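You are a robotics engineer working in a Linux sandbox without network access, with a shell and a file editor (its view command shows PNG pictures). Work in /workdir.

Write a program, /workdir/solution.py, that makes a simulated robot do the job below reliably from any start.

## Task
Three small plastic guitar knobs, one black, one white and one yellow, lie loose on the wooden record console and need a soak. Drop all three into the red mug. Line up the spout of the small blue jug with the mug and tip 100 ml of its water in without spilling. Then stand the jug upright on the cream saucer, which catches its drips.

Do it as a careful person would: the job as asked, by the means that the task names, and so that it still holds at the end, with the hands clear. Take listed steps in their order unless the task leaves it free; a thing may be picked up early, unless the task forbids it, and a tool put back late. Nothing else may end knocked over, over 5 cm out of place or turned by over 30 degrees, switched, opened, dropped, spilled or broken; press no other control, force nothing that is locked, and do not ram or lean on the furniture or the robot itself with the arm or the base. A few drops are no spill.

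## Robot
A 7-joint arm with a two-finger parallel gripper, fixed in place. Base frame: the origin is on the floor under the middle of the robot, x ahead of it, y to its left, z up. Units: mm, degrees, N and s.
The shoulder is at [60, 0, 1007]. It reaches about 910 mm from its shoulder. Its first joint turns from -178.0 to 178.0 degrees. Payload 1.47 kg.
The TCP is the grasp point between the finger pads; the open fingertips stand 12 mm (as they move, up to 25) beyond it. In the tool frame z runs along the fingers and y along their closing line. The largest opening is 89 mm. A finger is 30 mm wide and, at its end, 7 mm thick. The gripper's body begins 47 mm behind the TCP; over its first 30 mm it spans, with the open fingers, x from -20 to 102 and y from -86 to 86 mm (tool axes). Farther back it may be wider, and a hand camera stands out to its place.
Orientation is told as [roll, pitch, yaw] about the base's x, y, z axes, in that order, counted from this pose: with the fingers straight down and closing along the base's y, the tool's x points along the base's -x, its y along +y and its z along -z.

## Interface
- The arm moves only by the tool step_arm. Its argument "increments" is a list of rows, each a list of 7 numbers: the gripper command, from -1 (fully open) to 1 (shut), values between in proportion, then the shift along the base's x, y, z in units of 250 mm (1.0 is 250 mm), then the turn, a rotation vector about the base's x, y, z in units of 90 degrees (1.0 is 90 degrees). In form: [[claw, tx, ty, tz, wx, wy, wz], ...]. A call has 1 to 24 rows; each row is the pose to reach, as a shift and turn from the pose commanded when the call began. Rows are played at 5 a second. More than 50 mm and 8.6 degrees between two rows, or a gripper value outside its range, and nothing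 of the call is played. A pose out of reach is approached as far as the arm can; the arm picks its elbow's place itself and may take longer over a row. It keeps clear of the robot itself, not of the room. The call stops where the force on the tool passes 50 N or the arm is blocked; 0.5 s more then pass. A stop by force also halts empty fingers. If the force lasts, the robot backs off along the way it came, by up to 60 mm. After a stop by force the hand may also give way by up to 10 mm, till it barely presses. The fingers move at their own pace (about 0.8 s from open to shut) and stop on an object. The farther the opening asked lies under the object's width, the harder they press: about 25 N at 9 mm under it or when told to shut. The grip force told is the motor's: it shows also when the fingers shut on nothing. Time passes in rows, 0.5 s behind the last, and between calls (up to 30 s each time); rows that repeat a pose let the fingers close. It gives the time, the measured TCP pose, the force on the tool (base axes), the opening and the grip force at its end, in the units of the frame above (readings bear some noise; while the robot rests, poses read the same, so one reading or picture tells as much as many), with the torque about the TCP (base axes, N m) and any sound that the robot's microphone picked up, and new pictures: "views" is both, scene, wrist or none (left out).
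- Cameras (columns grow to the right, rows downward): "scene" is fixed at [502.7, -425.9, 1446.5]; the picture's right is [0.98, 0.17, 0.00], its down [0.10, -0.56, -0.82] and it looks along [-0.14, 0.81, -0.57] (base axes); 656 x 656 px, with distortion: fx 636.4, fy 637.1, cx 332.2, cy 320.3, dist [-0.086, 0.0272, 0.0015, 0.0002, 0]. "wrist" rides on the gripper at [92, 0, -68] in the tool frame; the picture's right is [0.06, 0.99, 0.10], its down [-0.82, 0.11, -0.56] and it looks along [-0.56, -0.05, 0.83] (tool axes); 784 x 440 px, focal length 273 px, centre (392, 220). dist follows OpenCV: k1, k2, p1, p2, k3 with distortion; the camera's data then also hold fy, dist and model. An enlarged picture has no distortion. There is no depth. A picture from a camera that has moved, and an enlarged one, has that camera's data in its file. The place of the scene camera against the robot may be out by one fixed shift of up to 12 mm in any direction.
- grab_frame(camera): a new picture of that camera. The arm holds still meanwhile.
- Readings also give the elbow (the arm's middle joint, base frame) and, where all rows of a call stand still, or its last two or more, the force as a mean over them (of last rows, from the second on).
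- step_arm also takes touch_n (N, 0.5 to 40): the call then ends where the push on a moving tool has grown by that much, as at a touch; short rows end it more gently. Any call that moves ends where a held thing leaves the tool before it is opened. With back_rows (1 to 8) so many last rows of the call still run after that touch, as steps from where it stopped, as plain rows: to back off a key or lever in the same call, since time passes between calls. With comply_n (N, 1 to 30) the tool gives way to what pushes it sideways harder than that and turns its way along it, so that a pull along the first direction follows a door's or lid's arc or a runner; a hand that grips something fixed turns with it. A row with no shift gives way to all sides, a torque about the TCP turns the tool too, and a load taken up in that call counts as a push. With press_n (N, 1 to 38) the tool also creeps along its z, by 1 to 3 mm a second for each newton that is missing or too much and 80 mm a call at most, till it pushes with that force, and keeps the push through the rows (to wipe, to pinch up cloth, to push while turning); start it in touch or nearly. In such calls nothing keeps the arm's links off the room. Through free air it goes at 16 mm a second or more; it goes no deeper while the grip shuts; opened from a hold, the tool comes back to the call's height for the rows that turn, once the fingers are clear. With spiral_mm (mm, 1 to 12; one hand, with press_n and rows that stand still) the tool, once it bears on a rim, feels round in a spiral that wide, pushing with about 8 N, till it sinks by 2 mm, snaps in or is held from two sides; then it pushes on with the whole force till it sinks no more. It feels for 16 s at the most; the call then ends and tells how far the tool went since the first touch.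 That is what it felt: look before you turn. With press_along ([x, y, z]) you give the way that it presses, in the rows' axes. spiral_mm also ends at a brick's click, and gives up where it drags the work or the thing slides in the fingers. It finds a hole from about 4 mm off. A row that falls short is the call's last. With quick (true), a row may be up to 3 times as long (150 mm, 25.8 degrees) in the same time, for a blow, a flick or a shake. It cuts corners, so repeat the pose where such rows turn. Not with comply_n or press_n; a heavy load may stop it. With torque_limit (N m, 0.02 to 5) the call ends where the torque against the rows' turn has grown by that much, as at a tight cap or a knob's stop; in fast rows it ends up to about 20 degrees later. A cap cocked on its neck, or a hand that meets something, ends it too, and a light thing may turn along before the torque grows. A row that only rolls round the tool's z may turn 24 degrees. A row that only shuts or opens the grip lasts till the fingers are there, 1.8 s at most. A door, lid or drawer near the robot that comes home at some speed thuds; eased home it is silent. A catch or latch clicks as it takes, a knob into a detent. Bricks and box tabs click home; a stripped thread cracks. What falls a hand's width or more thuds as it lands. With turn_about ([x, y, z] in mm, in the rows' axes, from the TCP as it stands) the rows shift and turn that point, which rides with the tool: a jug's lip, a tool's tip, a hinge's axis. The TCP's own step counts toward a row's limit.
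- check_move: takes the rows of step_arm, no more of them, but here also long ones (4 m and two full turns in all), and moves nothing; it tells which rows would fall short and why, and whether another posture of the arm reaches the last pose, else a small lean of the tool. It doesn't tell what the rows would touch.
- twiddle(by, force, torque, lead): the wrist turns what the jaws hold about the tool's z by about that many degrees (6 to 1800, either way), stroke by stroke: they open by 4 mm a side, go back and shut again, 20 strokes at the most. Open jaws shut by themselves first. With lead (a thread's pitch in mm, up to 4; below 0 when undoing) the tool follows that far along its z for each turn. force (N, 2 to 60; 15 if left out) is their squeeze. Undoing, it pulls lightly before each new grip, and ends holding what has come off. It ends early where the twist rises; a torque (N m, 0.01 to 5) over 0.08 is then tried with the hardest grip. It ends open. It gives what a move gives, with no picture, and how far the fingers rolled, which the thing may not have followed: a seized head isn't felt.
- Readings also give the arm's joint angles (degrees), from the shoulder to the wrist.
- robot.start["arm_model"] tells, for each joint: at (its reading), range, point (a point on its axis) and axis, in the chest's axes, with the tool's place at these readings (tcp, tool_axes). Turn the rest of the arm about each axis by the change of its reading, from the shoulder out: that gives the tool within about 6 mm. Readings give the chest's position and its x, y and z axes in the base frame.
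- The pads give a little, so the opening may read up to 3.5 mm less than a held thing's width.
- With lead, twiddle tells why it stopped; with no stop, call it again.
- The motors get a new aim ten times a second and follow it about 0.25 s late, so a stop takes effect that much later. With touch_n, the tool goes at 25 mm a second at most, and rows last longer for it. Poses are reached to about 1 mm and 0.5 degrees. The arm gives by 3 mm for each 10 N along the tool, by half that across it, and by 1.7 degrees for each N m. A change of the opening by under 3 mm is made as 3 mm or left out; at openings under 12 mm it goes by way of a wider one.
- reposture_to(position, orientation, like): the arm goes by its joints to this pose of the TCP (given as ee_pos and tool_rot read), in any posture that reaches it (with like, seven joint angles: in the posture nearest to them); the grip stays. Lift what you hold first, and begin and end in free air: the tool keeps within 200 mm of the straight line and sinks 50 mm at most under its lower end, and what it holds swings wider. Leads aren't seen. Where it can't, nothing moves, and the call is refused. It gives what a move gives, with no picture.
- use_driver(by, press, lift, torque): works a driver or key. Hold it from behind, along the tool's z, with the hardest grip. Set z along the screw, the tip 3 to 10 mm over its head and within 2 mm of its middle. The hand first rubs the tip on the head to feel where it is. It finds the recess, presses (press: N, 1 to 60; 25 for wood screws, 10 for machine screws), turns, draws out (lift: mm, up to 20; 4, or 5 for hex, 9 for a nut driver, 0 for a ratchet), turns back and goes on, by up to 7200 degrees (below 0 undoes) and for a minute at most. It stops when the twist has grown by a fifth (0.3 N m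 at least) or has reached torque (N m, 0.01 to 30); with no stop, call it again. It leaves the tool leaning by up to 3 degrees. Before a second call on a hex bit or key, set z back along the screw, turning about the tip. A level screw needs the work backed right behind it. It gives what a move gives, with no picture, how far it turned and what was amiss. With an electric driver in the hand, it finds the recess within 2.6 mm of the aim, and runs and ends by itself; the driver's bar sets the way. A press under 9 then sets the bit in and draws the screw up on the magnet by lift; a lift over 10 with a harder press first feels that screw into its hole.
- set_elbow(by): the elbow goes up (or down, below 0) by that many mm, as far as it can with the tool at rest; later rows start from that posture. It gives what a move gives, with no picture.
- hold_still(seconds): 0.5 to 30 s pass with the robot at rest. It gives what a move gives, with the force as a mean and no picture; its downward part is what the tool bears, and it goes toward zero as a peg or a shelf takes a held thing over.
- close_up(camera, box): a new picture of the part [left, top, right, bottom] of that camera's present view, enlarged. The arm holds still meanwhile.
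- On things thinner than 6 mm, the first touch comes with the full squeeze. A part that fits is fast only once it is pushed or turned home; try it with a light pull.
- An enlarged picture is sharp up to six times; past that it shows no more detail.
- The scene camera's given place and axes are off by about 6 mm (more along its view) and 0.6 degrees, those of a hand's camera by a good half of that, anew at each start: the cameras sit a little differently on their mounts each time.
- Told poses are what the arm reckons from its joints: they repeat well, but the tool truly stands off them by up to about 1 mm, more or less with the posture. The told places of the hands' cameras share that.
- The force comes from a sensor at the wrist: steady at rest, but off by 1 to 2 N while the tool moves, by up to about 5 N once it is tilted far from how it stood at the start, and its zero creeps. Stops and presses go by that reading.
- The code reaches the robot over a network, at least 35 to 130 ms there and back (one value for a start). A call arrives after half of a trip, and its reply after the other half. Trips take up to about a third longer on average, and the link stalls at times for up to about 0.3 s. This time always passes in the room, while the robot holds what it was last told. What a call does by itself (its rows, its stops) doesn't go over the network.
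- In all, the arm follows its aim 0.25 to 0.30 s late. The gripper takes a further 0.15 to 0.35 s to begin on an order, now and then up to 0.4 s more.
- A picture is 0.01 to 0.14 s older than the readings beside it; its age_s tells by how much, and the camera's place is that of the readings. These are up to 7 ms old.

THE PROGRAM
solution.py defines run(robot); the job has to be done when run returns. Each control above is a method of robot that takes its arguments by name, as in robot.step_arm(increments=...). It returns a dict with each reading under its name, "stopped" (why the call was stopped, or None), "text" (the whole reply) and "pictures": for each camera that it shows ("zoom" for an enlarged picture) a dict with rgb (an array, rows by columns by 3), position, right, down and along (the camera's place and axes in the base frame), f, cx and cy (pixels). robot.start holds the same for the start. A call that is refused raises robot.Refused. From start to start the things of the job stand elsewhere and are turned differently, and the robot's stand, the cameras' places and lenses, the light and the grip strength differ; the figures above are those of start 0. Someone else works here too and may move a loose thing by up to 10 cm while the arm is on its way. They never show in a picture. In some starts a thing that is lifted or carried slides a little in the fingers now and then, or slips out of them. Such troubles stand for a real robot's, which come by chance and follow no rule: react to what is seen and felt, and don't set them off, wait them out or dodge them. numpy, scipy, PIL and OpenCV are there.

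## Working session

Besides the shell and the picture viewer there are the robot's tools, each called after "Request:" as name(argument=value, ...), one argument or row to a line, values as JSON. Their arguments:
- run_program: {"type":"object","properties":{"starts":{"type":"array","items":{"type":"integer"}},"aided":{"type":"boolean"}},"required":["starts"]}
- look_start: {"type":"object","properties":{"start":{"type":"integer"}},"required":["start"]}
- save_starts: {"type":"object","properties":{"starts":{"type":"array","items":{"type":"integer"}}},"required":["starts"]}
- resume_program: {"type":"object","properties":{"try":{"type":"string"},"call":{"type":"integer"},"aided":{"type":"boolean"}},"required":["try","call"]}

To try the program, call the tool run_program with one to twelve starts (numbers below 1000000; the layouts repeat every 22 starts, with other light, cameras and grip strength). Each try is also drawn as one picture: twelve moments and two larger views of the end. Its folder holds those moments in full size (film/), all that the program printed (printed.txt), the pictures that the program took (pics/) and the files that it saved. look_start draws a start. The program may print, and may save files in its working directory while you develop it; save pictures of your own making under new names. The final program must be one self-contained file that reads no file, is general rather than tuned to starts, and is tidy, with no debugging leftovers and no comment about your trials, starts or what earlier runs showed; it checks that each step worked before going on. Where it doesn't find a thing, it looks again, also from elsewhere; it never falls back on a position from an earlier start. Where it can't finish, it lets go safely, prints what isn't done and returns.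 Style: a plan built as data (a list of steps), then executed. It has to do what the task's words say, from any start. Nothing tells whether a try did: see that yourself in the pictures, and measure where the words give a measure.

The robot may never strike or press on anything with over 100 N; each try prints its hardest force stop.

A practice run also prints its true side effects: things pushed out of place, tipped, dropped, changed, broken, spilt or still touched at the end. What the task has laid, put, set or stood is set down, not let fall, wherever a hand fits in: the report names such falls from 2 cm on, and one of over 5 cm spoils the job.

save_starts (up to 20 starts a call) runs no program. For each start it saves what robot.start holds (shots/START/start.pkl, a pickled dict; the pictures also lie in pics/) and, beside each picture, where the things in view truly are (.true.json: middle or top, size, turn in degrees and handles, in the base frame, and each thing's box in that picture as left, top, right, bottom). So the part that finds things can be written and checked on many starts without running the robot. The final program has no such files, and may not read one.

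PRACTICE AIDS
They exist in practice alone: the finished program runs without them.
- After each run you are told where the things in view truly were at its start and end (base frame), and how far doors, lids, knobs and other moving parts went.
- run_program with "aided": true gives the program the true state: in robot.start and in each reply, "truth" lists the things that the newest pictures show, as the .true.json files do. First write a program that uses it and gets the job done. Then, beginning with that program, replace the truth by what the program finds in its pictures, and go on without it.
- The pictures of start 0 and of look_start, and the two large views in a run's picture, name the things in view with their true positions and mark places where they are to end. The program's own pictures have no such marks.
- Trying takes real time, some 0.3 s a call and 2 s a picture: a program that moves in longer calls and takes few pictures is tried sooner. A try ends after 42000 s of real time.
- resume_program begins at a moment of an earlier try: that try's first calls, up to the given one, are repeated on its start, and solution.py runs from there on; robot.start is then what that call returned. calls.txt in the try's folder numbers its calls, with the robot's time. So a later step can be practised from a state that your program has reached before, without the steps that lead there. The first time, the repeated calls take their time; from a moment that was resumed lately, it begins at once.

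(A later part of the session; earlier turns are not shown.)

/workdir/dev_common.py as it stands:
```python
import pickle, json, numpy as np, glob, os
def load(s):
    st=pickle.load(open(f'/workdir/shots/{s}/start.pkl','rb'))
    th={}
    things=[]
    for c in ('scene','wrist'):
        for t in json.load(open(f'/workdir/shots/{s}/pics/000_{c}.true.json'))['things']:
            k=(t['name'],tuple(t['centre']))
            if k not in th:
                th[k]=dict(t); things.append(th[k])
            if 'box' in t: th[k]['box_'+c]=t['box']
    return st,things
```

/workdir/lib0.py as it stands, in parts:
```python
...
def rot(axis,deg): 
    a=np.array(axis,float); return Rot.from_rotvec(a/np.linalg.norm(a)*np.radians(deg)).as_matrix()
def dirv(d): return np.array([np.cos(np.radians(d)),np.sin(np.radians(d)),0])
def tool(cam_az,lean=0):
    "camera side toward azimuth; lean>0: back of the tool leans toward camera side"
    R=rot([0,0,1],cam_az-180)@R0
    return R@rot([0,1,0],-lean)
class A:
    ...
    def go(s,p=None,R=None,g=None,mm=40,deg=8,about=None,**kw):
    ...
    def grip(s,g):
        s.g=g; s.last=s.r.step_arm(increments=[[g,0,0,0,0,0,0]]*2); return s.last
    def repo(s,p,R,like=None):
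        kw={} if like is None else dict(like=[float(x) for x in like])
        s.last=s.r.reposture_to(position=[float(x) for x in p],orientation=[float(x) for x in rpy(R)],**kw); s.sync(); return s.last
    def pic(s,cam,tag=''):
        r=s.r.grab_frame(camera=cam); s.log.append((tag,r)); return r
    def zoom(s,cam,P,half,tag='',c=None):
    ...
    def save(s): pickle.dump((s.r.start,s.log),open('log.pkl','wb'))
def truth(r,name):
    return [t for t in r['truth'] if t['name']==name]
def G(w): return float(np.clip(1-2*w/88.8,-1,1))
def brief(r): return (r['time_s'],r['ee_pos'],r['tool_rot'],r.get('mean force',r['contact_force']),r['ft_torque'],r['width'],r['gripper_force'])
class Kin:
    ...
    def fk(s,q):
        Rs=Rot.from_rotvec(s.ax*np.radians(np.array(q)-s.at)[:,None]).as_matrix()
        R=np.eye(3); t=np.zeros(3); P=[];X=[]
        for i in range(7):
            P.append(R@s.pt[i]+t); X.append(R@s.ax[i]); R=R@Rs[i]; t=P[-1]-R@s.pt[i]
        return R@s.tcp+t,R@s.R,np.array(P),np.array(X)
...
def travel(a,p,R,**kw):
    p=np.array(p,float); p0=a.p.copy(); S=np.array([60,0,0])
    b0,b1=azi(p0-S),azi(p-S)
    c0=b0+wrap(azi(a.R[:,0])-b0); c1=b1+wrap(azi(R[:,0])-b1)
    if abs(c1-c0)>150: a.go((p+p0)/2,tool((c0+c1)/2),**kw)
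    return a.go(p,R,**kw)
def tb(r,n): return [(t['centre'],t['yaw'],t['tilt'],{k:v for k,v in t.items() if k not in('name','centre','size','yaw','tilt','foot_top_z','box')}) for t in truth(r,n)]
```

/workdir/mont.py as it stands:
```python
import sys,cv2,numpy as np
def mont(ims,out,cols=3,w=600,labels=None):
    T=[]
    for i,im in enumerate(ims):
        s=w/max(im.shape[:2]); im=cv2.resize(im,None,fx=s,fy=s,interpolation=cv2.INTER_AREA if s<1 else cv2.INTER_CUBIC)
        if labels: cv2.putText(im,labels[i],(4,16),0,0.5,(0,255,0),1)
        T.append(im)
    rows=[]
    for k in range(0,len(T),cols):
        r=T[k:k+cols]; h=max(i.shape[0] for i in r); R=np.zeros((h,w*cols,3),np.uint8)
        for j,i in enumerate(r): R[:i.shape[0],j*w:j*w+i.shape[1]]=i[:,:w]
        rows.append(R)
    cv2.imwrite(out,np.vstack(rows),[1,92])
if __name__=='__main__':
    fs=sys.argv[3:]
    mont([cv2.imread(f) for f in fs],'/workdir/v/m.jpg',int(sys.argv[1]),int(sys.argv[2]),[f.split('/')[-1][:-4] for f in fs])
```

Request:
run_program(
  starts=[12],
  aided=true,
)

```text
start 12: the program ran to its end; ended at 199 s after 121 calls; force stops 2, the hardest at 188 N; side effects: none; picture: runs/007_start12/film.png
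truly, at the start (base frame, mm): guitar knob middle [285.0, 407.0, 769.0], turned 120.0 degrees; mug middle [348.0, 521.0, 809.0], turned -70.0 degrees; guitar knob middle [470.0, 319.0, 769.0], turned -24.0 degrees; guitar knob middle [203.0, 257.0, 769.0], turned -161.0 degrees; milk jug middle [326.0, 225.0, 812.0], turned 60.0 degrees; saucer middle [570.0, 517.0, 772.0], turned -30.0 degrees; record washer felt lips middle [218.0, 522.0, 924.0], slid to -0.0 (shut 0.0, open 4.0); record washer suction arm middle [254.0, 566.0, 931.0], turned to 0.0 degrees (shut 0.0, open 50.0); record washer platter middle [70.0, 634.0, 904.0], turned to -0.0 degrees (shut 0.0, open 360.0); record washer vacuum switch middle [-45.0, 468.0, 828.0], turned to -0.0 degrees (shut 0.0, open 50.0); record washer pump button middle [-90.0, 522.0, 834.0], slid to -0.0 (shut 0.0, open 3.0); record washer middle [85.0, 621.0, 868.0], turned -40.0 degrees
truly, at the end (base frame, mm): guitar knob middle [262.0, 464.0, 769.0], turned 158.0 degrees; mug middle [348.0, 521.0, 809.0], turned -70.0 degrees; milk jug middle [557.0, 530.0, 819.0], turned 40.0 degrees; saucer middle [569.0, 518.0, 772.0], turned -31.0 degrees; mixer phono gain knob middle [637.0, 275.0, 827.0], turned to 135.0 degrees (shut 0.0, open 270.0); mixer phono tone knob middle [609.0, 242.0, 827.0], turned to 135.0 degrees (shut 0.0, open 270.0); record washer suction arm middle [254.0, 566.0, 931.0], turned to 0.2 degrees (shut 0.0, open 50.0); mixer tape gain knob middle [677.0, 242.0, 827.0], turned to 135.0 degrees (shut 0.0, open 270.0); mixer phono pan knob middle [580.0, 208.0, 827.0], turned to 135.0 degrees (shut 0.0, open 270.0); record washer felt lips middle [217.0, 523.0, 924.0], slid to -0.0 (shut 0.0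, open 4.0); mixer tape tone knob middle [649.0, 208.0, 827.0], turned to 135.0 degrees (shut 0.0, open 270.0); mixer phono mute button middle [550.0, 179.0, 820.0], slid to -0.0 (shut 0.0, open 3.0); mixer tape pan knob middle [620.0, 175.0, 827.0], turned to 135.0 degrees (shut 0.0, open 270.0); mixer synth gain knob middle [717.0, 208.0, 827.0], turned to 135.0 degrees (shut 0.0, open 270.0); mixer synth tone knob middle [688.0, 175.0, 827.0], turned to 135.0 degrees (shut 0.0, open 270.0); mixer tape mute button middle [589.0, 146.0, 820.0], slid to -0.0 (shut 0.0, open 3.0)
truly, parts that move: record washer felt lips slides from 0 (shut) to 4 (open) mm: -0 at the start, -0 to -0 on the way, -0 at the end; record washer suction arm turns from 0 (shut) to 50 (open) degrees: 0 at the start, 0 to 0.2 on the way, 0.2 at the end; record washer platter turns from 0 (shut) to 360 (open) degrees: -0 at the start, -0 to -0 on the way, 0 at the end; record washer vacuum switch turns from 0 (shut) to 50 (open) degrees: -0 at the start, -0 to -0 on the way, -0 at the end; record washer pump button slides from 0 (shut) to 3 (open) mm: -0 at the start, -0 to -0 on the way, -0 at the end; mixer phono mute button slides from 0 (shut) to 3 (open) mm: -0 at the start, -0 to -0 on the way, -0 at the end; mixer phono pan knob turns from 0 (shut) to 270 (open) degrees: 135 at the start, 135 to 135 on the way, 135 at the end; mixer phono tone knob turns from 0 (shut) to 270 (open) degrees: 135 at the start, 135 to 135 on the way, 135 at the end
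[-0.04, -0.01, -0.01], 88.8, 0.1)
(98.4, [315.5, 207.0, 833.1], [0.2, 0.0, -120.0], [-0.17, 0.24, 0.26], [-0.01, 0.08, 0.0], 68.5, 27.3)
[([326.0, 225.0, 812.0], 60.0, 0, {'handles': [[353.0, 271.0, 825.0]]})]
(102.6, [315.3, 206.9, 981.2], [0.2, -0.1, -120.0], [-0.15, 0.01, -3.88], [-0.04, -0.01, -0.01], 68.5, 26.4)
0 (108.5, [369.1, 570.1, 943.0], [0.0, 0.3, -130.9], [-0.21, 0.0, -3.85], [-0.02, 0.0, 0.0], 68.5, 26.7)
10 [-0.5, 0.3, -3.9] -3.74 [-0.16, 0.01, -3.76] 68.5
20 [-0.3, 0.1, -4.0] -3.78 [-0.12, 0.28, -3.76] 68.5
30 [-0.2, -0.1, -3.6] -3.8 [-0.17, 0.15, -3.78] 67.0
35 [-0.1, 0.1, -3.7] -3.76 [-0.15, 0.2, -3.79] 67.0
[([397.0, 602.0, 905.0], 49.0, 31, {'handles': [[423.0, 632.0, 944.0]]})]
40 [-0.3, -0.1, -3.7] -3.71 [-0.14, -0.02, -3.72] 66.2
44 [0.0, 0.2, -3.4] -3.58 [-0.26, 0.18, -3.6] 66.2
[([397.0, 602.0, 906.0], 49.0, 38, {'handles': [[419.0, 627.0, 950.0]]})]
48 [-0.5, 0.3, -3.6] -3.57 [-0.19, 0.14, -3.58] 66.2
52 [-0.2, -0.2, -3.6] -3.64 [-0.13, 0.06, -3.61] 66.2
[([396.0, 602.0, 909.0], 49.0, 46, {'handles': [[414.0, 622.0, 957.0]]})]
56 [-0.1, -0.6, -2.4] -2.54 [0.15, -0.39, -2.46] 66.2
[([397.0, 600.0, 912.0], 49.0, 50, {'handles': [[413.0, 618.0, 962.0]]})]
60 [2.8, -1.6, -1.0] -0.95 [2.83, -1.34, -0.97] 66.2
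64 [4.0, -2.4, -1.2] -1.04 [4.21, -2.29, -1.06] 66.2
[([396.0, 597.0, 916.0], 49.0, 58, {'handles': [[407.0, 609.0, 968.0]]})]
68 [4.1, -2.7, -0.2] -0.86 [3.08, -2.8, -0.81] 66.2
STOP None 4.498095581494671
0 (188.4, [368.5, 573.0, 947.3], [-0.1, -0.3, -131.6], [-0.02, -0.11, -3.68], [-0.02, 0.03, -0.01], 66.2, 25.8)
STOP None 74.72783952450386
STOP stopped in row 3: the force on the tool passed its limit at 188 N (the readings are from after the stop); the commanded pose is now the measured one 34.03307215048327
STOP stopped in row 2: the force on the tool changed by as much as was asked; the commanded pose now lies on the row's line, as far along as the tool got 41.148754537652785
(193.0, [536.8, 517.7, 856.3], [-2.1, 0.5, -136.6], [-9.9, -9.4, -5.6], [0.67, -0.65, 0.13], 68.1, 27.2)
STOP stopped in row 2: the force on the tool passed its limit at 68 N (the readings are from after the stop); the commanded pose is now the measured one 122.88160968997757
STOP None 83.44793402297384
[([557.0, 530.0, 819.0], 40.0, 11, {'handles': [[601.0, 564.0, 824.0]]})]
STOP None 249.05485903353434
[([262.0, 464.0, 769.0], 158.0, 0, {}), ([347.0, 542.0, 776.0], -116.0, 0, {}), ([328.0, 529.0, 778.0], 140.0, 108, {})]
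STOP None 200.7248690729474
```

```bash
cd /workdir; head -c 1300 runs/007_start12/printed.txt;  python3 mont.py 5 390 $(ls runs/007_start12/pics/*.png | grep -v 000_ | head -13) runs/007_start12/film/1[01]*
```

```text
STOP stopped in row 17: the force on the tool changed by as much as was asked; the commanded pose now lies on the row's line, as far along as the tool got 12.038852495083654
in mug (18.9, [341.7, 539.8, 824.0], [0.0, 0.0, 140.1], [0.1, -0.1, 0.8], [0.04, 0.0, 0.0], 0.0, 22.6)
in mug (38.4, [341.6, 538.6, 852.6], [0.1, -0.1, 140.1], [-0.2, -0.1, 0.1], [0.01, -0.02, 0.0], 16.6, 27.1)
STOP stopped in row 12: the arm was blocked; the commanded pose is now the measured one 1.9120954044329457
in mug (57.0, [341.5, 538.5, 851.0], [0.4, 0.1, 140.1], [-0.1, -0.1, 0.0], [0.01, -0.02, 0.0], 15.2, 26.6)
(96.3, [315.8, 206.8, 833.0], [0.2, 0.0, -120.0], [-0.15, 0.16, 0.06], [-0.04, -0.01, -0.01], 88.8, 0.1)
(98.4, [315.5, 207.0, 833.1], [0.2, 0.0, -120.0], [-0.17, 0.24, 0.26], [-0.01, 0.08, 0.0], 68.5, 27.3)
[([326.0, 225.0, 812.0], 60.0, 0, {'handles': [[353.0, 271.0, 825.0]]})]
(102.6, [315.3, 206.9, 981.2], [0.2, -0.1, -120.0], [-0.15, 0.01, -3.88], [-0.04, -0.01, -0.01], 68.5, 26.4)
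0 (108.5, [369.1, 570.1, 943.0], [0.0, 0.3, -130.9], [-0.21, 0.0, -3.85], [-0.02, 0.0, 0.0], 68.5, 26.7)
10 [-0.5, 0.3, -3.9] -3.74 [-0.16, 0.01, -3.76] 68.5
20 [-0.3, 0.1, -4.0] -3.78 [-0.12, 0.28, -3.76] 68.5
30 [-0.2, -0.1, -3.6] -3.8 [-0.17, 0.15, -3.78] 67.0
35 [-0.1, 0.1, -3.7] -3.76 [-0.15, 0.2, -3.79] 
```

View /workdir/v/m.jpg

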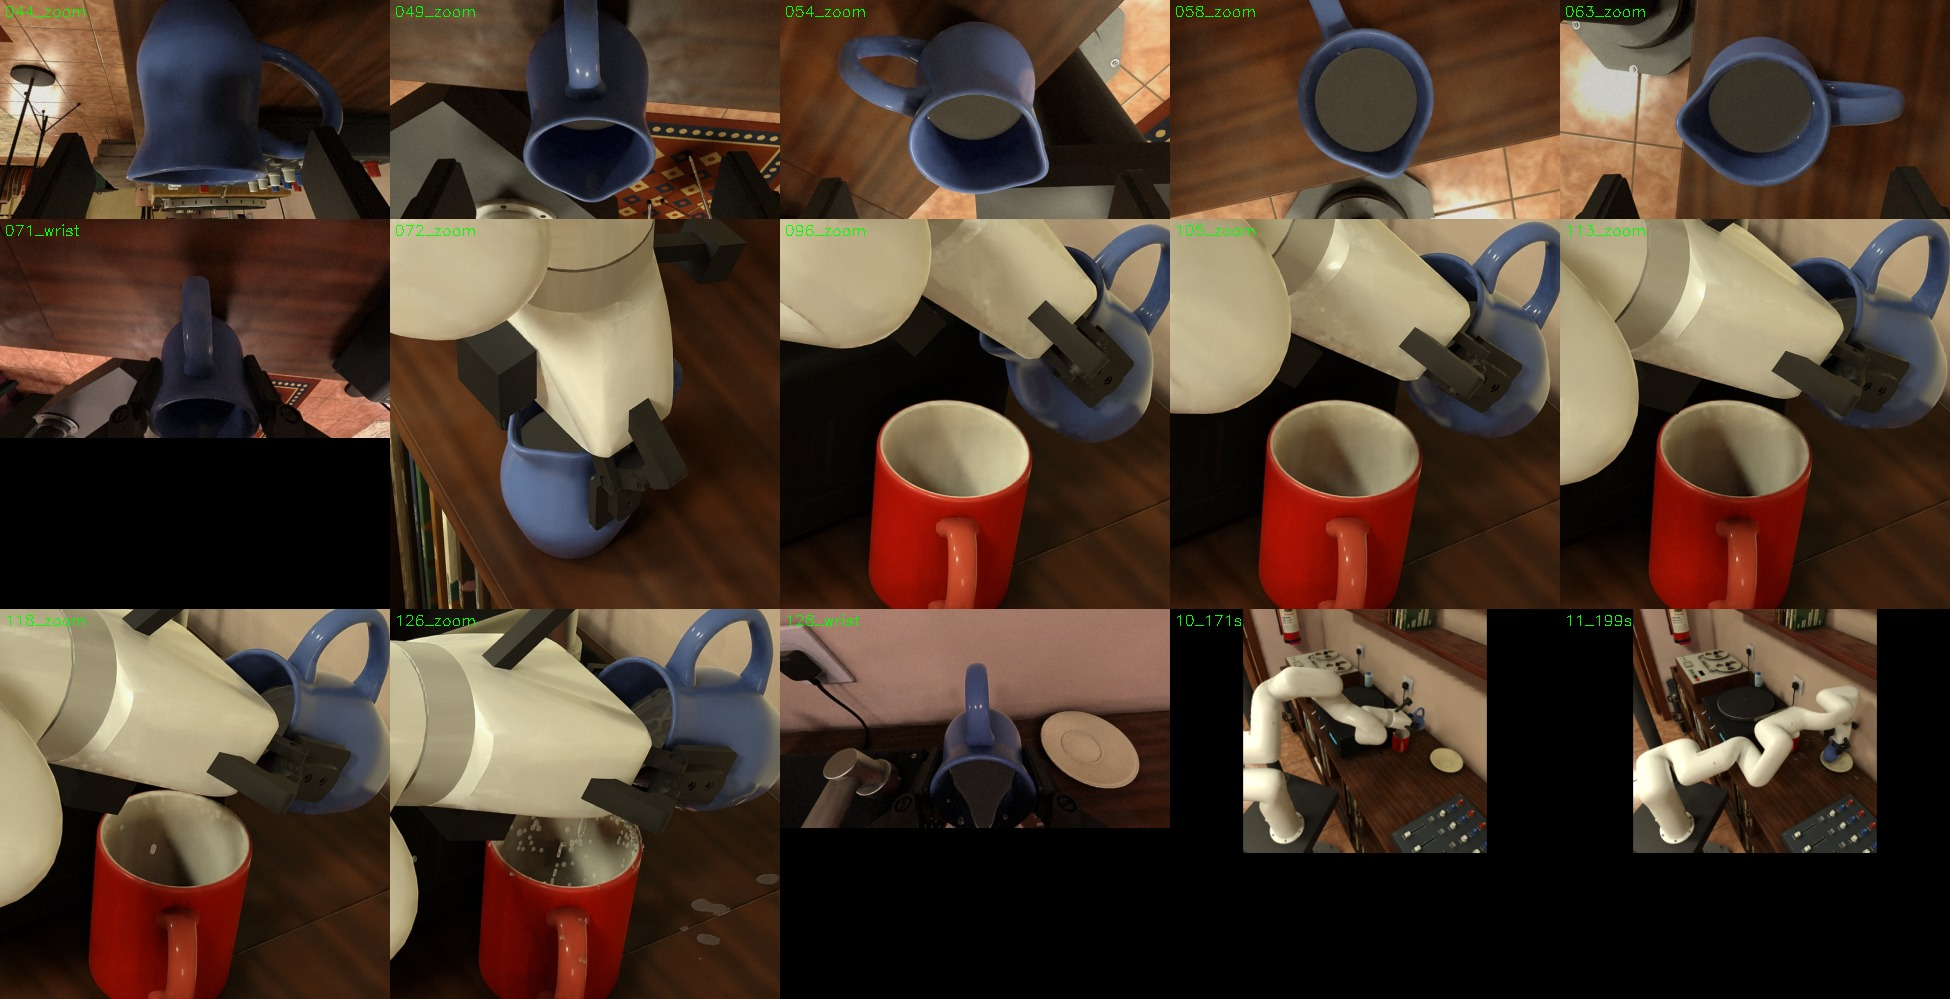

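```bash
cd /workdir
cat >> dev_common.py <<'E'
import cv2
def proj(c,P):
    d=np.asarray(P,float)-c['position']; z=d@c['along']; x=d@c['right']/z; y=d@c['down']/z
    if 'dist' in c:
        k1,k2,p1,p2,k3=c['dist']; r=x*x+y*y; k=1+k1*r+k2*r*r+k3*r**3
        x,y=x*k+2*p1*x*y+p2*(r+2*x*x),y*k+p1*(r+2*y*y)+2*p2*x*y
    return np.stack([c['cx']+c['f']*x,c['cy']+c.get('fy',c['f'])*y],-1)
def rect(c,o,ex,ey,xr,yr,s,grid=10):
    X,Y=np.meshgrid(np.arange(xr[0],xr[1],1/s),np.arange(yr[1],yr[0],-1/s))
    uv=proj(c,np.array(o)+X[...,None]*np.array(ex)+Y[...,None]*np.array(ey)).astype(np.float32)
    im=cv2.remap(np.ascontiguousarray(c['rgb'][:,:,::-1]),uv[...,0],uv[...,1],cv2.INTER_LINEAR)
    if grid:
        ov=im.copy()
        for x in range(int(np.ceil(xr[0]/grid))*grid,xr[1],grid): cv2.line(ov,(int((x-xr[0])*s),0),(int((x-xr[0])*s),9999),(0,255,0)); cv2.putText(im,str(x),(int((x-xr[0])*s),10),0,.35,(255,255,255))
        for y in range(int(np.ceil(yr[0]/grid))*grid,yr[1],grid): cv2.line(ov,(0,int((yr[1]-y)*s)),(9999,int((yr[1]-y)*s)),(0,255,0)); cv2.putText(im,str(y),(0,int((yr[1]-y)*s)),0,.35,(255,255,255))
        im=cv2.addWeighted(im,.75,ov,.25,0)
    return im
def getpic(run,n):
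    f=glob.glob(f'/workdir/runs/{run}*/pics/{n:03d}_*.png')[0]
    c={k:(np.array(v) if isinstance(v,list) else v) for k,v in json.load(open(f[:-3]+'json')).items()}
    c['rgb']=cv2.imread(f)[:,:,::-1].copy(); return c
E
python3 -c "
from dev_common import *
from lib0 import *
J=np.array([326,225,762.])-20*dirv(60)
ims=[rect(getpic(r,n),J,dirv(60),[0,0,1],(-50,90),(-10,115),4.5) for r,n in (('003',18),('007',44))]
ims.append(rect(getpic('007',63),J+[0,0,99],dirv(60),dirv(150),(-50,90),(-62,63),4.5))
cv2.imwrite('v/m.jpg',np.hstack(ims))
"
```

```text
(no output)
```

View /workdir/v/m.jpg

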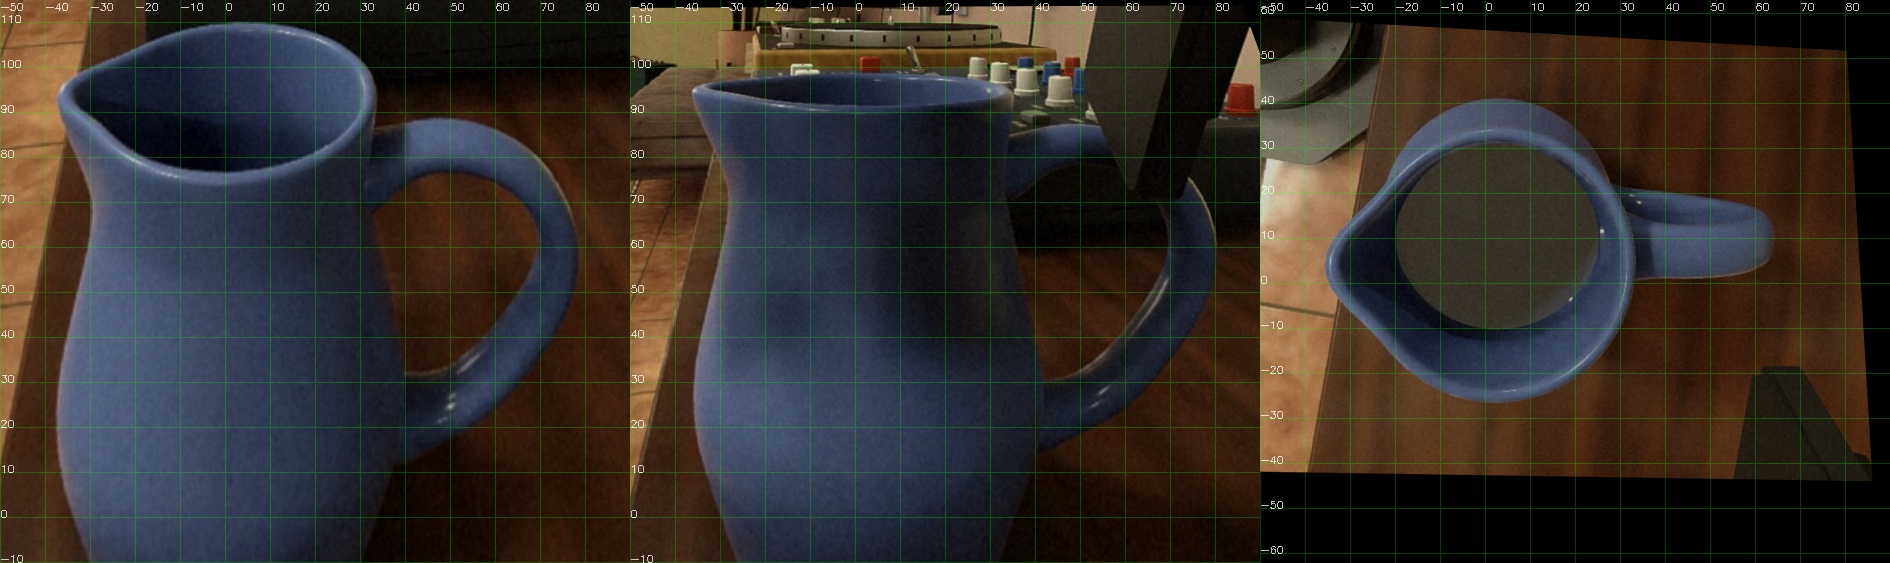

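```bash
cd /workdir; cat lib0.py > solution.py; cat >> solution.py <<'E'
def run(robot):
    a=A(robot)
    try:
        jug=truth(robot.start,'milk jug')[0]; mug=truth(robot.start,'mug')[0]
        J=np.array(jug['centre'])-20*dirv(jug['yaw']); M=np.array(mug['centre'])-19*dirv(mug['yaw']); z0=mug['foot_top_z'][0]
        J[2]=z0; M[2]=z0+95
        r=robot.check_move(increments=[[-1,0,0,0,0,0,-1.5]]); print(r)
        r=robot.check_move(increments=[[-1,0,0,0,0,0,0.5]]); print(r['text'])
        rng=np.random.default_rng(1)
        for i in range(24):
            b=rng.uniform(20,80); p=np.array([60,0,0])+dirv(b)*rng.uniform(400,540)+[0,0,rng.uniform(1030,1130)]
            R=tool(b+(rng.uniform(-70,70) if i<16 else [70,130,165,100,0,-100,-160,0][i-16]),rng.uniform(-25,35))
            pre=(a.p,a.R,a.last['joint angles'])
            r=a.go(p,R,mm=40 if i%2 else 20); a.log.append(('move',pre+(a.p,a.R,r['joint angles'])))
        r=a.go(); print(r['joint angles']); r=robot.step_arm(increments=[[-1,0,0,0,0,0,0]]*24); print(r['joint angles'])
        az=jug['yaw']+180; L=45
        R=tool(az,L); g=np.array([-67,0,80.])
        p=J+rot([0,0,1],az)@g
        r=a.repo(p+[0,0,120],R,like=[30,-20,0,130,0,70,0]); print(r['text'])
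        a.go(p-R[:,2]*50,g=G(40)); a.go(p,mm=10); print(brief(robot.hold_still(seconds=1)))
        print(brief(a.grip(1))); a.pic('wrist'); r=a.zoom('scene',J+[0,0,80],110); print(tb(r,'milk jug'))
        a.go(p+[0,0,130],mm=10); print(brief(robot.hold_still(seconds=1))); r=a.pic('wrist'); print(tb(r,'milk jug'))
        robot.hold_still(seconds=20); r=a.pic('wrist'); print(tb(r,'milk jug'))
        lip=R.T@rot([0,0,1],az)@(np.array([38,0,99])-g)
        az=100
        def pose(th):
            R=tool(az,L-th); h=min(115,36/np.tan(np.radians(max(th,1)))+15)
            return M-dirv(az)*8+[0,0,h]-R@lip,R
        travel(a,*pose(0),mm=20)
        print(0,brief(robot.hold_still(seconds=1)))
        for th in (10,20,30,35,40,44,48,52,56,60,64,68):
            r=a.go(*pose(th),deg=2 if th<40 else 0.5,about=lip); f=r['contact_force']
            if 'sound' in r['text']: print(r['text'])
            if th in (48,60,68): a.pic('wrist'); print(tb(a.zoom('scene',M+[0,0,10],100),'milk jug'))
            r=robot.hold_still(seconds=0.5); f1=r['mean force'][2]
            r=robot.hold_still(seconds=2)
            print(th,f,f1,r['mean force'],r['width'])
        for th in (60,50,40,30,20,10,0): a.go(*pose(th),deg=3,about=lip)
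        print(0,brief(robot.hold_still(seconds=1)));  r=a.pic('wrist'); print(tb(r,'milk jug'))
    finally: a.save()
E
```

```text
(no output)
```

Request:
run_program(
  starts=[7],
  aided=true,
)

```text
start 7: the program ran to its end; ended at 197 s after 93 calls; force stops 10, the hardest at 62 N; side effects: milk jug tipped; spilled 132 ml or g; milk jug is still touched; something was spilt; picture: runs/008_start7/film.png
truly, at the start (base frame, mm): guitar knob middle [206.0, 336.0, 768.0], turned -68.0 degrees; mug middle [299.0, 522.0, 808.0], turned -119.0 degrees; guitar knob middle [246.0, 323.0, 768.0], turned 27.0 degrees; guitar knob middle [153.0, 404.0, 768.0], turned 158.0 degrees; milk jug middle [382.0, 277.0, 810.0], turned -83.0 degrees; saucer middle [508.0, 445.0, 770.0], turned 148.0 degrees; record washer vacuum switch middle [-47.0, 550.0, 826.0], turned to -0.0 degrees (shut 0.0, open 50.0); record washer felt lips middle [216.0, 599.0, 923.0], slid to -0.0 (shut 0.0, open 4.0); record washer pump button middle [-91.0, 606.0, 833.0], slid to -0.0 (shut 0.0, open 3.0); record washer platter middle [71.0, 714.0, 903.0], turned to -0.0 degrees (shut 0.0, open 360.0); record washer suction arm middle [254.0, 641.0, 930.0], turned to 0.0 degrees (shut 0.0, open 50.0); record washer motor switch middle [-152.0, 643.0, 826.0], turned to -0.0 degrees (shut 0.0, open 50.0); record washer middle [86.0, 701.0, 866.0], turned -42.0 degrees
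truly, at the end (base frame, mm): guitar knob middle [206.0, 336.0, 768.0], turned -68.0 degrees; mug middle [293.0, 570.0, 808.0], turned -115.0 degrees; guitar knob middle [246.0, 323.0, 768.0], turned 27.0 degrees; guitar knob middle [153.0, 404.0, 768.0], turned 158.0 degrees; milk jug middle [334.0, 397.0, 924.0], turned 101.0 degrees; saucer middle [508.0, 445.0, 770.0], turned 148.0 degrees; record washer suction arm middle [254.0, 641.0, 930.0], turned to 0.0 degrees (shut 0.0, open 50.0); mixer phono mute button middle [540.0, 248.0, 819.0], slid to -0.0 (shut 0.0, open 3.0); mixer phono pan knob middle [572.0, 276.0, 825.0], turned to 135.0 degrees (shut 0.0, open 270.0); mixer phono tone knob middle [601.0, 309.0, 825.0], turned to 135.0 degrees (shut 0.0, open 270.0); mixer phono fader middle [471.0, 162.0, 823.0], slid to 0.0 (shut 0.0, open 70.0); mixer phono gain knob middle [630.0, 342.0, 825.0], turned to 135.0 degrees (shut 0.0, open 270.0); mixer tape mute button middle [579.0, 214.0, 819.0], slid to -0.0 (shut 0.0, open 3.0); mixer tape pan knob middle [611.0, 242.0, 825.0], turned to 135.0 degrees (shut 0.0, open 270.0); mixer tape tone knob middle [640.0, 275.0, 825.0], turned to 135.0 degrees (shut 0.0, open 270.0); mixer tape fader middle [510.0, 128.0, 823.0], slid to 0.0 (shut 0.0, open 70.0)
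truly, parts that move: record washer vacuum switch turns from 0 (shut) to 50 (open) degrees: -0 at the start, -0 to -0 on the way, -0 at the end; record washer felt lips slides from 0 (shut) to 4 (open) mm: -0 at the start, -0 to -0 on the way, -0 at the end; record washer pump button slides from 0 (shut) to 3 (open) mm: -0 at the start, -0 to -0 on the way, -0 at the end; record washer platter turns from 0 (shut) to 360 (open) degrees: -0 at the start, -0 to -0 on the way, -0 at the end; record washer suction arm turns from 0 (shut) to 50 (open) degrees: 0 at the start, 0 to 0 on the way, 0 at the end; record washer motor switch turns from 0 (shut) to 50 (open) degrees: -0 at the start, -0 to -0 on the way, -0 at the end; mixer phono pan knob turns from 0 (shut) to 270 (open) degrees: 135 at the start, 135 to 135 on the way, 135 at the end; mixer phono mute button slides from 0 (shut) to 3 (open) mm: -0 at the start, -0 to -0 on the way, -0 at the end
4, -2.85] 12.1
STOP None 27.20652677540605
40 [-2.1, -9.4, 39.8] 39.86 [-2.18, -9.33, 39.86] 12.4
STOP stopped in row 3: the force on the tool passed its limit at 57 N (the readings are from after the stop); the commanded pose is now the measured one 36.75648970072515
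44 [0.7, 0.6, -1.7] -0.72 [0.04, 0.97, -0.59] 12.1
STOP stopped in row 12: the force on the tool passed its limit at 56 N (the readings are from after the stop); the commanded pose is now the measured one 45.59214233284542
[([328.0, 467.0, 816.0], -89.0, 88, {'handles': [[326.0, 479.0, 870.0]]})]
48 [-0.4, 0.0, 1.7] 0.0 [0.23, 0.28, -0.37] 12.1
STOP stopped in row 12: the force on the tool passed its limit at 54 N (the readings are from after the stop); the commanded pose is now the measured one 53.98550068502653
52 [-0.7, -0.7, 1.0] 0.41 [-0.28, 0.01, -0.16] 12.1
STOP stopped in row 11: the force on the tool passed its limit at 57 N (the readings are from after the stop); the commanded pose is now the measured one 61.81042507464335
56 [-0.5, -0.1, 0.5] 0.37 [-0.52, 0.67, 0.18] 12.1
STOP stopped in row 11: the force on the tool passed its limit at 56 N (the readings are from after the stop); the commanded pose is now the measured one 68.60948316895126
[([331.0, 485.0, 816.0], -127.0, 88, {'handles': [[327.0, 497.0, 870.0]]})]
60 [-0.6, 0.6, 0.1] 0.23 [-0.63, -0.21, -0.09] 12.1
STOP stopped in row 11: the force on the tool passed its limit at 56 N (the readings are from after the stop); the commanded pose is now the measured one 74.4950138031962
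64 [-0.4, -0.9, 1.7] 0.79 [-0.17, 0.17, 0.63] 12.1
STOP stopped in row 12: the force on the tool passed its limit at 53 N (the readings are from after the stop); the commanded pose is now the measured one 79.86953643550194
[([333.0, 499.0, 816.0], -143.0, 88, {'handles': [[328.0, 511.0, 870.0]]})]
68 [-0.6, -1.2, 2.0] 0.67 [-0.08, -1.21, 0.28] 12.1
STOP stopped in row 2: the force on the tool passed its limit at 62 N (the readings are from after the stop); the commanded pose is now the measured one 71.55450460209299
STOP stopped in row 4: the force on the tool passed its limit at 61 N (the readings are from after the stop); the commanded pose is now the measured one 58.940273068668766
STOP None 28.866402603035297
STOP None 8.927398547248885
STOP None 20.684479225152337
0 (197.1, [328.2, 428.2, 950.4], [0.0, -45.1, -80.2], [-0.3, 0.55, -2.93], [-0.04, -0.01, -0.01], 12.1, 22.8)
[([334.0, 397.0, 924.0], 101.0, 119, {'handles': [[327.0, 434.0, 964.0]]})]
```

```bash
cd /workdir; head -c 3200 runs/008_start7/printed.txt | grep -v chest;  python3 mont.py 4 480 $(ls runs/008_start7/pics/*.png | grep -v 000_ | head -4)
```

```text
{'stopped': None, 'text': 'every row is in reach', 'every row is in reach': '', 'truth': [{'name': 'guitar knob', 'centre': [206.0, 336.0, 768.0], 'size': [27.0, 27.0, 15.0], 'yaw': -68.0, 'tilt': 0, 'foot_top_z': [760.0, 775.0]}, {'name': 'mug', 'centre': [299.0, 522.0, 808.0], 'size': [116.0, 78.0, 95.0], 'yaw': -119.0, 'tilt': 0, 'foot_top_z': [760.0, 855.0], 'handles': [[272.0, 475.0, 816.0]]}, {'name': 'guitar knob', 'centre': [246.0, 323.0, 768.0], 'size': [27.0, 27.0, 15.0], 'yaw': 27.0, 'tilt': 0, 'foot_top_z': [760.0, 775.0]}, {'name': 'guitar knob', 'centre': [153.0, 404.0, 768.0], 'size': [27.0, 27.0, 15.0], 'yaw': 158.0, 'tilt': 0, 'foot_top_z':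 [760.0, 775.0]}, {'name': 'milk jug', 'centre': [382.0, 277.0, 810.0], 'size': [115.0, 75.0, 100.0], 'yaw': -83.0, 'tilt': 0, 'foot_top_z': [760.0, 860.0], 'handles': [[388.0, 224.0, 824.0]]}, {'name': 'saucer', 'centre': [508.0, 445.0, 770.0], 'size': [150.0, 148.0, 20.0], 'yaw': 148.0, 'tilt': 0, 'foot_top_z': [760.0, 780.0]}, {'name': 'record washer vacuum switch', 'centre': [-47.0, 550.0, 826.0], 'handles': [[-50.0, 547.0, 824.0]], 'moves': 'turns', 'axis': [-0.75, 0.66, 0.0], 'pivot': [-38.0, 561.0, 833.0], 'now': -0.0, 'shut_open': [0.0, 50.0]}, {'name': 'record washer felt lips', 'centre': [216.0, 599.0, 923.0], 'moves': 'slides', 'axis': [0.0, 0.0, -1.0], 'now': -0.0, 'shut_open': [0.0, 4.0]}, {'name': 'record washer pump button', 'centre': [-91.0, 606.0, 833.0], 'handles': [[-93.0, 604.0, 833.0]], 'moves': 'slides', 'axis': [0.66, 0.75, 0.0], 'now': -0.0, 'shut_open': [0.0, 3.0]}, {'name': 'record washer platter', 'centre': [71.0, 714.0, 903.0], 'moves': 'turns', 'axis': [0.0, 0.0, -1.0], 'pivot': [71.0, 714.0, 890.0], 'now': -0.0, 'shut_open': [0.0, 360.0]}, {'name': 'record washer suction arm', 'centre': [254.0, 641.0, 930.0], 'handles': [[210.0, 591.0, 938.0]], 'moves': 'turns', 'axis': [0.0, 0.0, -1.0], 'pivot': [309.0, 704.0, 890.0], 'now': 0.0, 'shut_open': [0.0, 50.0]}, {'name': 'record washer motor switch', 'centre': [-152.0, 643.0, 826.0], 'handles': [[-155.0, 640.0, 824.0]], 'moves': 'turns', 'axis': [-0.75, 0.66, 0.0], 'pivot': [-143.0, 653.0, 833.0], 'now': -0.0, 'shut_open': [0.0, 50.0]}, {'name': 'record washer', 'centre': [86.0, 701.0, 866.0], 'size': [390.0, 370.0, 212.0], 'yaw': -42.0, 'tilt': 0, 'foot_top_z': [760.0, 972.0]}], 'pictures': {}}
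every row is in reach
[96.1, -25.0, -14.1, 132.6, -8.7, 51.5, 6.9]
[96.1, -25.0, -14.1, 132.6, -8.7, 51.5, 6.9]
time_s: 76.8
ee_pos: [387.4, 230.7, 960.2]
tool_rot: [-0.1, -44.8, -82.9]
contact_force: [0.0, 0.7, -0.3]
ft_torque: [-0.11, 0.0, -0.03]
width: 88.7
gripper_force: 0.0
joint angles: [27.5, 12.8, 28.0, 108.5, -33.2, 97.3, -33.3]
elbow: [146.0, 72.9, 1283.2]
STOP None 7.804636704323496
(81.8, [387.4, 234.9, 846.0], [-0.1, -43.3, -82.6], [-3.74, 3.39, 14.58], [0.59, 0.36, 0.1], 40.0, 0.1)
(83.4, [388.1, 234.0, 846.2], [0.3, -43.7, -82.9], [-4.0, 2.54, 14.94], [0.52, 0.26, 0.13], 12.8, 23.3)
[([382.0, 277.0, 810.0], -82.0, 0, {'handles': [[390.0, 224.0, 824.0]]})]
STOP None 8.097043263286311
(88.5, [388.4, 225.0,
```

View /workdir/v/m.jpg

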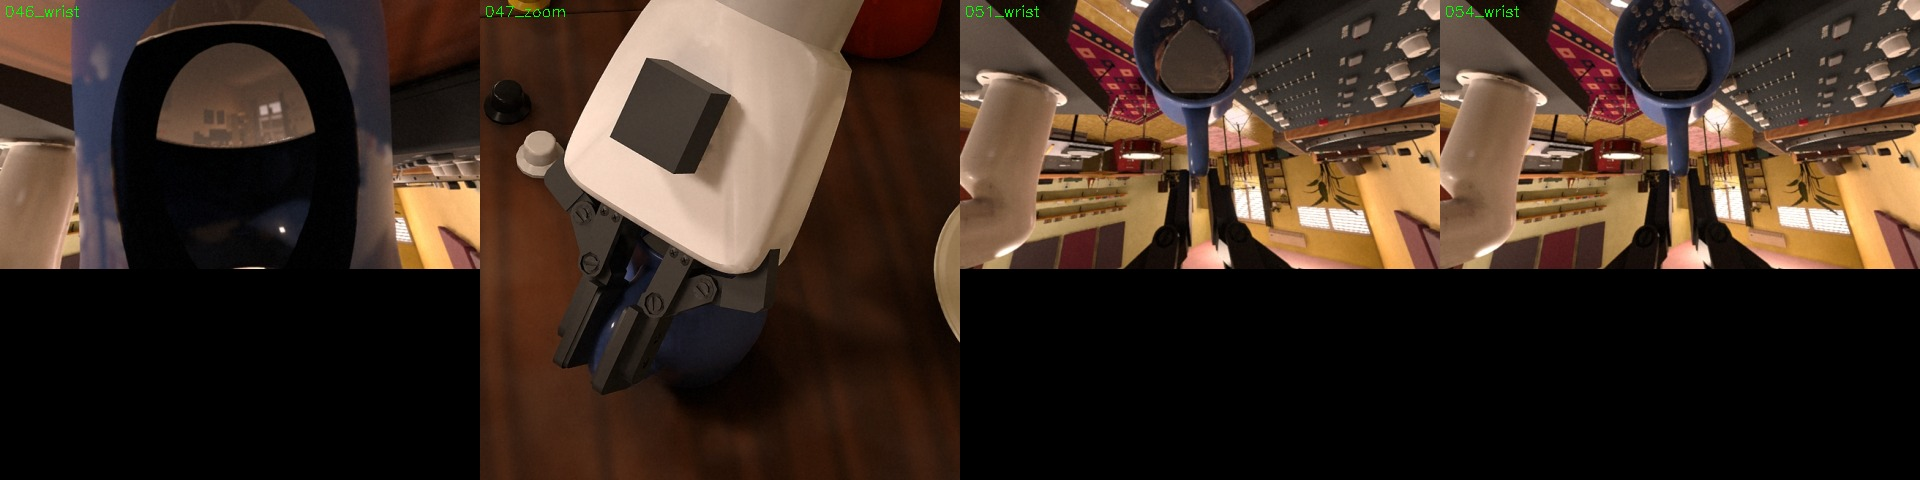

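```bash
cd /workdir; cat > dev_null.py <<'E'
from lib0 import *
np.set_printoptions(precision=1,suppress=True,linewidth=200)
st,log=pickle.load(open('runs/008_start7/log.pkl','rb'))
k=Kin(st)
def ik(q,p,R,W=np.ones(7)):
    q=np.array(q,float)
    for i in range(4):
        t,Q,P,X=k.fk(q); Jm=np.vstack([np.cross(X,t-P).T/1000,X.T])*W
        e=np.r_[(p-t)/1000,Rot.from_matrix(R@Q.T).as_rotvec()]
        q+=np.degrees(W*(Jm.T@np.linalg.solve(Jm@Jm.T+1e-6*np.eye(6),e)))
    return q
for t,m in log:
    if t!='move': continue
    p0,Ra,q0,p1,Rb,q1=m; q=q0; w=Rot.from_matrix(Rb@Ra.T).as_rotvec()
    for s in np.linspace(0,1,30): q=ik(q,p0+(p1-p0)*s,Rot.from_rotvec(w*s).as_matrix()@Ra)
    print(np.array(q1),(q-q1)[2].round(1))
E
python3 dev_null.py
python3 - <<'E'
s=open('/workdir/solution.py').read()
i=s.index("        r=robot.check_move"); j=s.index("        az=jug['yaw']+180")
s=s[:i]+s[j:]
s=s.replace("L=45","L=-45").replace("L-th","L+th").replace("print(r['text'])\n        a.go(p-R","print(r['joint angles'])\n        a.go(p-R")
open('/workdir/solution.py','w').write(s)
E
```

```text
[ 65.8   9.  -19.2  94.5   8.9  74.9 -68.6] -5.5
[ 68.1 -11.2 -22.3 119.2  -1.7  47.8  -6.4] 4.6
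[ 78.3  -5.  -14.7 107.9   3.6  72.1 -43. ] -2.0
[ 62.2 -17.6 -10.1 119.3 -10.   71.8  49.6] 0.6
[ 75.4   6.    4.7  93.8 -26.3 100.4 -52.6] -3.8
[ 65.3  22.9 -17.2  74.   25.2 111.8  35.4] 3.1
[ 68.5  -3.6 -12.9  99.1  -7.4  94.5 -34. ] 0.7
[ 73.6 -31.    2.1 133.7  -1.6  56.1   6.9] 0.9
[ 56.   35.4  -7.6  46.8  16.8 120.8  29.6] -1.6
[ 52.3  15.5 -13.3  75.   19.3 108.7  40.9] -0.8
[ 57.5  -1.6  -0.4 108.3  10.7  64.3 -50.3] -2.4
[ 44.8  12.9 -22.5  77.    2.2  93.3 -54.9] 5.7
[ 56.7   4.6 -14.2  89.8  -9.9 108.3 -26.3] -1.7
[ 57.6  14.4 -12.1  79.4 -16.  113.6 -37.3] -0.4
[ 46.9   9.7 -21.7  79.2   5.1 102.3   7.6] -1.7
[ 43.6  28.8 -21.7  54.7 -10.3 118.4 -48. ] 3.8
[ 59.  -11.   -5.  107.2  10.8  81.  -76.9] -2.1
[  65.7   -4.    -2.1   96.6   10.2   98.2 -136.1] -1.6
[  51.7    6.8  -12.3   85.5    4.6  102.  -167.6] -1.9
[ 57.7 -15.6 -12.  118.   -3.4  77.2 -96.9] 5.6
[ 41.2  20.8 -19.8  72.7   5.5 106.   -3.9] -2.8
[60.2 -4.3 -7.2 98.3 12.2 85.1 93. ] -1.9
[ 66.5   5.1   4.8  90.   -4.4  97.3 162.6] -1.6
[ 96.1 -25.  -14.1 132.7  -8.7  51.5   6.7] 4.8
```

Request:
run_program(
  starts=[7],
  aided=true,
)

```text
start 7: the program ran to its end; ended at 113 s after 65 calls; force stops 0; side effects: milk jug is still touched; picture: runs/009_start7/film.png
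truly, at the start (base frame, mm): guitar knob middle [206.0, 336.0, 768.0], turned -68.0 degrees; mug middle [299.0, 522.0, 808.0], turned -119.0 degrees; guitar knob middle [246.0, 323.0, 768.0], turned 27.0 degrees; guitar knob middle [153.0, 404.0, 768.0], turned 158.0 degrees; milk jug middle [382.0, 277.0, 810.0], turned -83.0 degrees; saucer middle [508.0, 445.0, 770.0], turned 148.0 degrees; record washer vacuum switch middle [-47.0, 550.0, 826.0], turned to -0.0 degrees (shut 0.0, open 50.0); record washer felt lips middle [216.0, 599.0, 923.0], slid to -0.0 (shut 0.0, open 4.0); record washer pump button middle [-91.0, 606.0, 833.0], slid to -0.0 (shut 0.0, open 3.0); record washer platter middle [71.0, 714.0, 903.0], turned to -0.0 degrees (shut 0.0, open 360.0); record washer suction arm middle [254.0, 641.0, 930.0], turned to 0.0 degrees (shut 0.0, open 50.0); record washer motor switch middle [-152.0, 643.0, 826.0], turned to -0.0 degrees (shut 0.0, open 50.0); record washer middle [86.0, 701.0, 866.0], turned -42.0 degrees
truly, at the end (base frame, mm): guitar knob middle [206.0, 336.0, 768.0], turned -68.0 degrees; mug middle [299.0, 522.0, 808.0], turned -119.0 degrees; guitar knob middle [246.0, 323.0, 768.0], turned 27.0 degrees; guitar knob middle [153.0, 404.0, 768.0], turned 158.0 degrees; milk jug middle [320.0, 474.0, 921.0], turned -80.0 degrees; saucer middle [508.0, 445.0, 770.0], turned 148.0 degrees; record washer felt lips middle [216.0, 599.0, 923.0], slid to -0.0 (shut 0.0, open 4.0); record washer suction arm middle [254.0, 641.0, 930.0], turned to 0.0 degrees (shut 0.0, open 50.0); mixer phono mute button middle [540.0, 248.0, 819.0], slid to -0.0 (shut 0.0, open 3.0); mixer phono pan knob middle [572.0, 276.0, 825.0], turned to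 135.0 degrees (shut 0.0, open 270.0); mixer phono tone knob middle [601.0, 309.0, 825.0], turned to 135.0 degrees (shut 0.0, open 270.0); mixer phono fader middle [471.0, 162.0, 823.0], slid to 0.0 (shut 0.0, open 70.0); mixer phono gain knob middle [630.0, 342.0, 825.0], turned to 135.0 degrees (shut 0.0, open 270.0); mixer tape mute button middle [579.0, 214.0, 819.0], slid to -0.0 (shut 0.0, open 3.0); mixer tape pan knob middle [611.0, 242.0, 825.0], turned to 135.0 degrees (shut 0.0, open 270.0); mixer tape tone knob middle [640.0, 275.0, 825.0], turned to 135.0 degrees (shut 0.0, open 270.0)
truly, parts that move: record washer vacuum switch turns from 0 (shut) to 50 (open) degrees: -0 at the start, -0 to -0 on the way, -0 at the end; record washer felt lips slides from 0 (shut) to 4 (open) mm: -0 at the start, -0 to -0 on the way, -0 at the end; record washer pump button slides from 0 (shut) to 3 (open) mm: -0 at the start, -0 to -0 on the way, -0 at the end; record washer platter turns from 0 (shut) to 360 (open) degrees: -0 at the start, -0 to -0 on the way, -0 at the end; record washer suction arm turns from 0 (shut) to 50 (open) degrees: 0 at the start, 0 to 0 on the way, 0 at the end; record washer motor switch turns from 0 (shut) to 50 (open) degrees: -0 at the start, -0 to -0 on the way, -0 at the end; mixer phono fader slides from 0 (shut) to 70 (open) mm: 0 at the start, 0 to 0 on the way, 0 at the end; mixer phono mute button slides from 0 (shut) to 3 (open) mm: -0 at the start, -0 to -0 on the way, -0 at the end
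[98.3, -74.1, -75.5, 145.7, -39.4, 48.7, -44.5]
(7.2, [387.7, 230.2, 840.3], [-0.1, 45.1, -83.0], [0.27, -0.52, 0.48], [0.0, 0.03, 0.03], 40.0, 0.0)
(8.8, [387.7, 230.2, 840.2], [0.0, 45.1, -82.9], [0.19, -0.53, 0.49], [0.02, -0.06, 0.02], 12.4, 23.3)
[([382.0, 277.0, 810.0], -83.0, 0, {'handles': [[389.0, 224.0, 824.0]]})]
(13.8, [387.5, 229.7, 970.2], [-0.1, 44.9, -83.0], [0.38, -0.37, -3.47], [-0.23, 0.01, 0.05], 12.4, 23.1)
[([382.0, 277.0, 940.0], -83.0, 0, {'handles': [[388.0, 224.0, 954.0]]})]
[([382.0, 277.0, 940.0], -83.0, 0, {'handles': [[388.0, 224.0, 954.0]]})]
0 (38.9, [328.0, 427.0, 951.4], [0.1, 45.1, -80.1], [0.18, -0.18, -3.31], [-0.23, -0.02, 0.01], 12.4, 23.1)
10 [0.0, -0.6, -3.5] -3.59 [0.25, -0.2, -3.61] 12.4
20 [-0.3, -0.5, -3.7] -3.51 [0.06, -0.59, -3.51] 12.4
30 [-0.1, 0.0, -3.2] -3.39 [-0.2, -0.13, -3.38] 12.4
35 [-0.1, 0.0, -3.8] -3.76 [0.0, -0.03, -3.78] 12.4
40 [-0.1, 0.2, -3.4] -3.48 [0.0, 0.17, -3.5] 12.4
44 [0.2, 0.3, -3.8] -3.75 [-0.04, 0.35, -3.74] 12.4
[([323.0, 457.0, 912.0], -80.0, 48, {'handles': [[327.0, 432.0, 961.0]]})]
48 [-0.2, 0.2, -3.8] -3.5 [0.37, 0.06, -3.53] 12.4
STOP None 6.215228303558616
52 [-0.1, -0.1, -3.9] -3.86 [-0.12, -0.11, -3.87] 12.4
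STOP None 11.58812757210027
56 [-0.1, 0.2, -4.1] -4.07 [-0.09, 0.11, -4.05] 12.4
STOP None 18.223572151685214
[([329.0, 456.0, 916.0], -81.0, 48, {'handles': [[332.0, 430.0, 965.0]]})]
60 [0.1, 0.3, -3.9] -3.95 [0.07, 0.24, -3.96] 12.4
STOP None 17.996977116099888
64 [0.3, 0.1, -4.0] -3.59 [0.06, 0.39, -3.6] 12.4
STOP None 18.382928722274585
[([332.0, 455.0, 918.0], -83.0, 48, {'handles': [[335.0, 430.0, 967.0]]})]
68 [-0.3, 0.4, -3.9] -3.87 [-0.29, 0.43, -3.86] 12.4
STOP None 21.00256804347468
STOP None 11.663868588991292
0 (112.7, [328.3, 426.8, 951.1], [-0.6, 44.7, -80.6], [-0.2, 0.0, -3.55], [-0.22, -0.06, -0.02], 12.4, 23.5)
[([320.0, 474.0, 921.0], -80.0, 1, {'handles': [[329.0, 421.0, 935.0]]})]
```

```bash
cd /workdir; python3 mont.py 3 620 $(ls runs/009_start7/pics/*.png | grep -v 000_ | sed -n '1p;5p;11p'); python3 -c "
import pickle
st,log=pickle.load(open('runs/009_start7/log.pkl','rb'))
"; head -14 runs/009_start7/calls.txt | tr '\n' ';'
```

```text
1 2.3 s reposture_to;2 4.0 s step_arm;3 5.6 s step_arm;4 7.2 s hold_still;5 8.8 s step_arm;6 8.9 s grab_frame;7 9.0 s close_up;8 12.2 s step_arm;9 13.8 s hold_still;10 13.8 s grab_frame;11 34.4 s hold_still;12 34.5 s grab_frame;13 37.3 s step_arm;14 38.9 s hold_still;
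```

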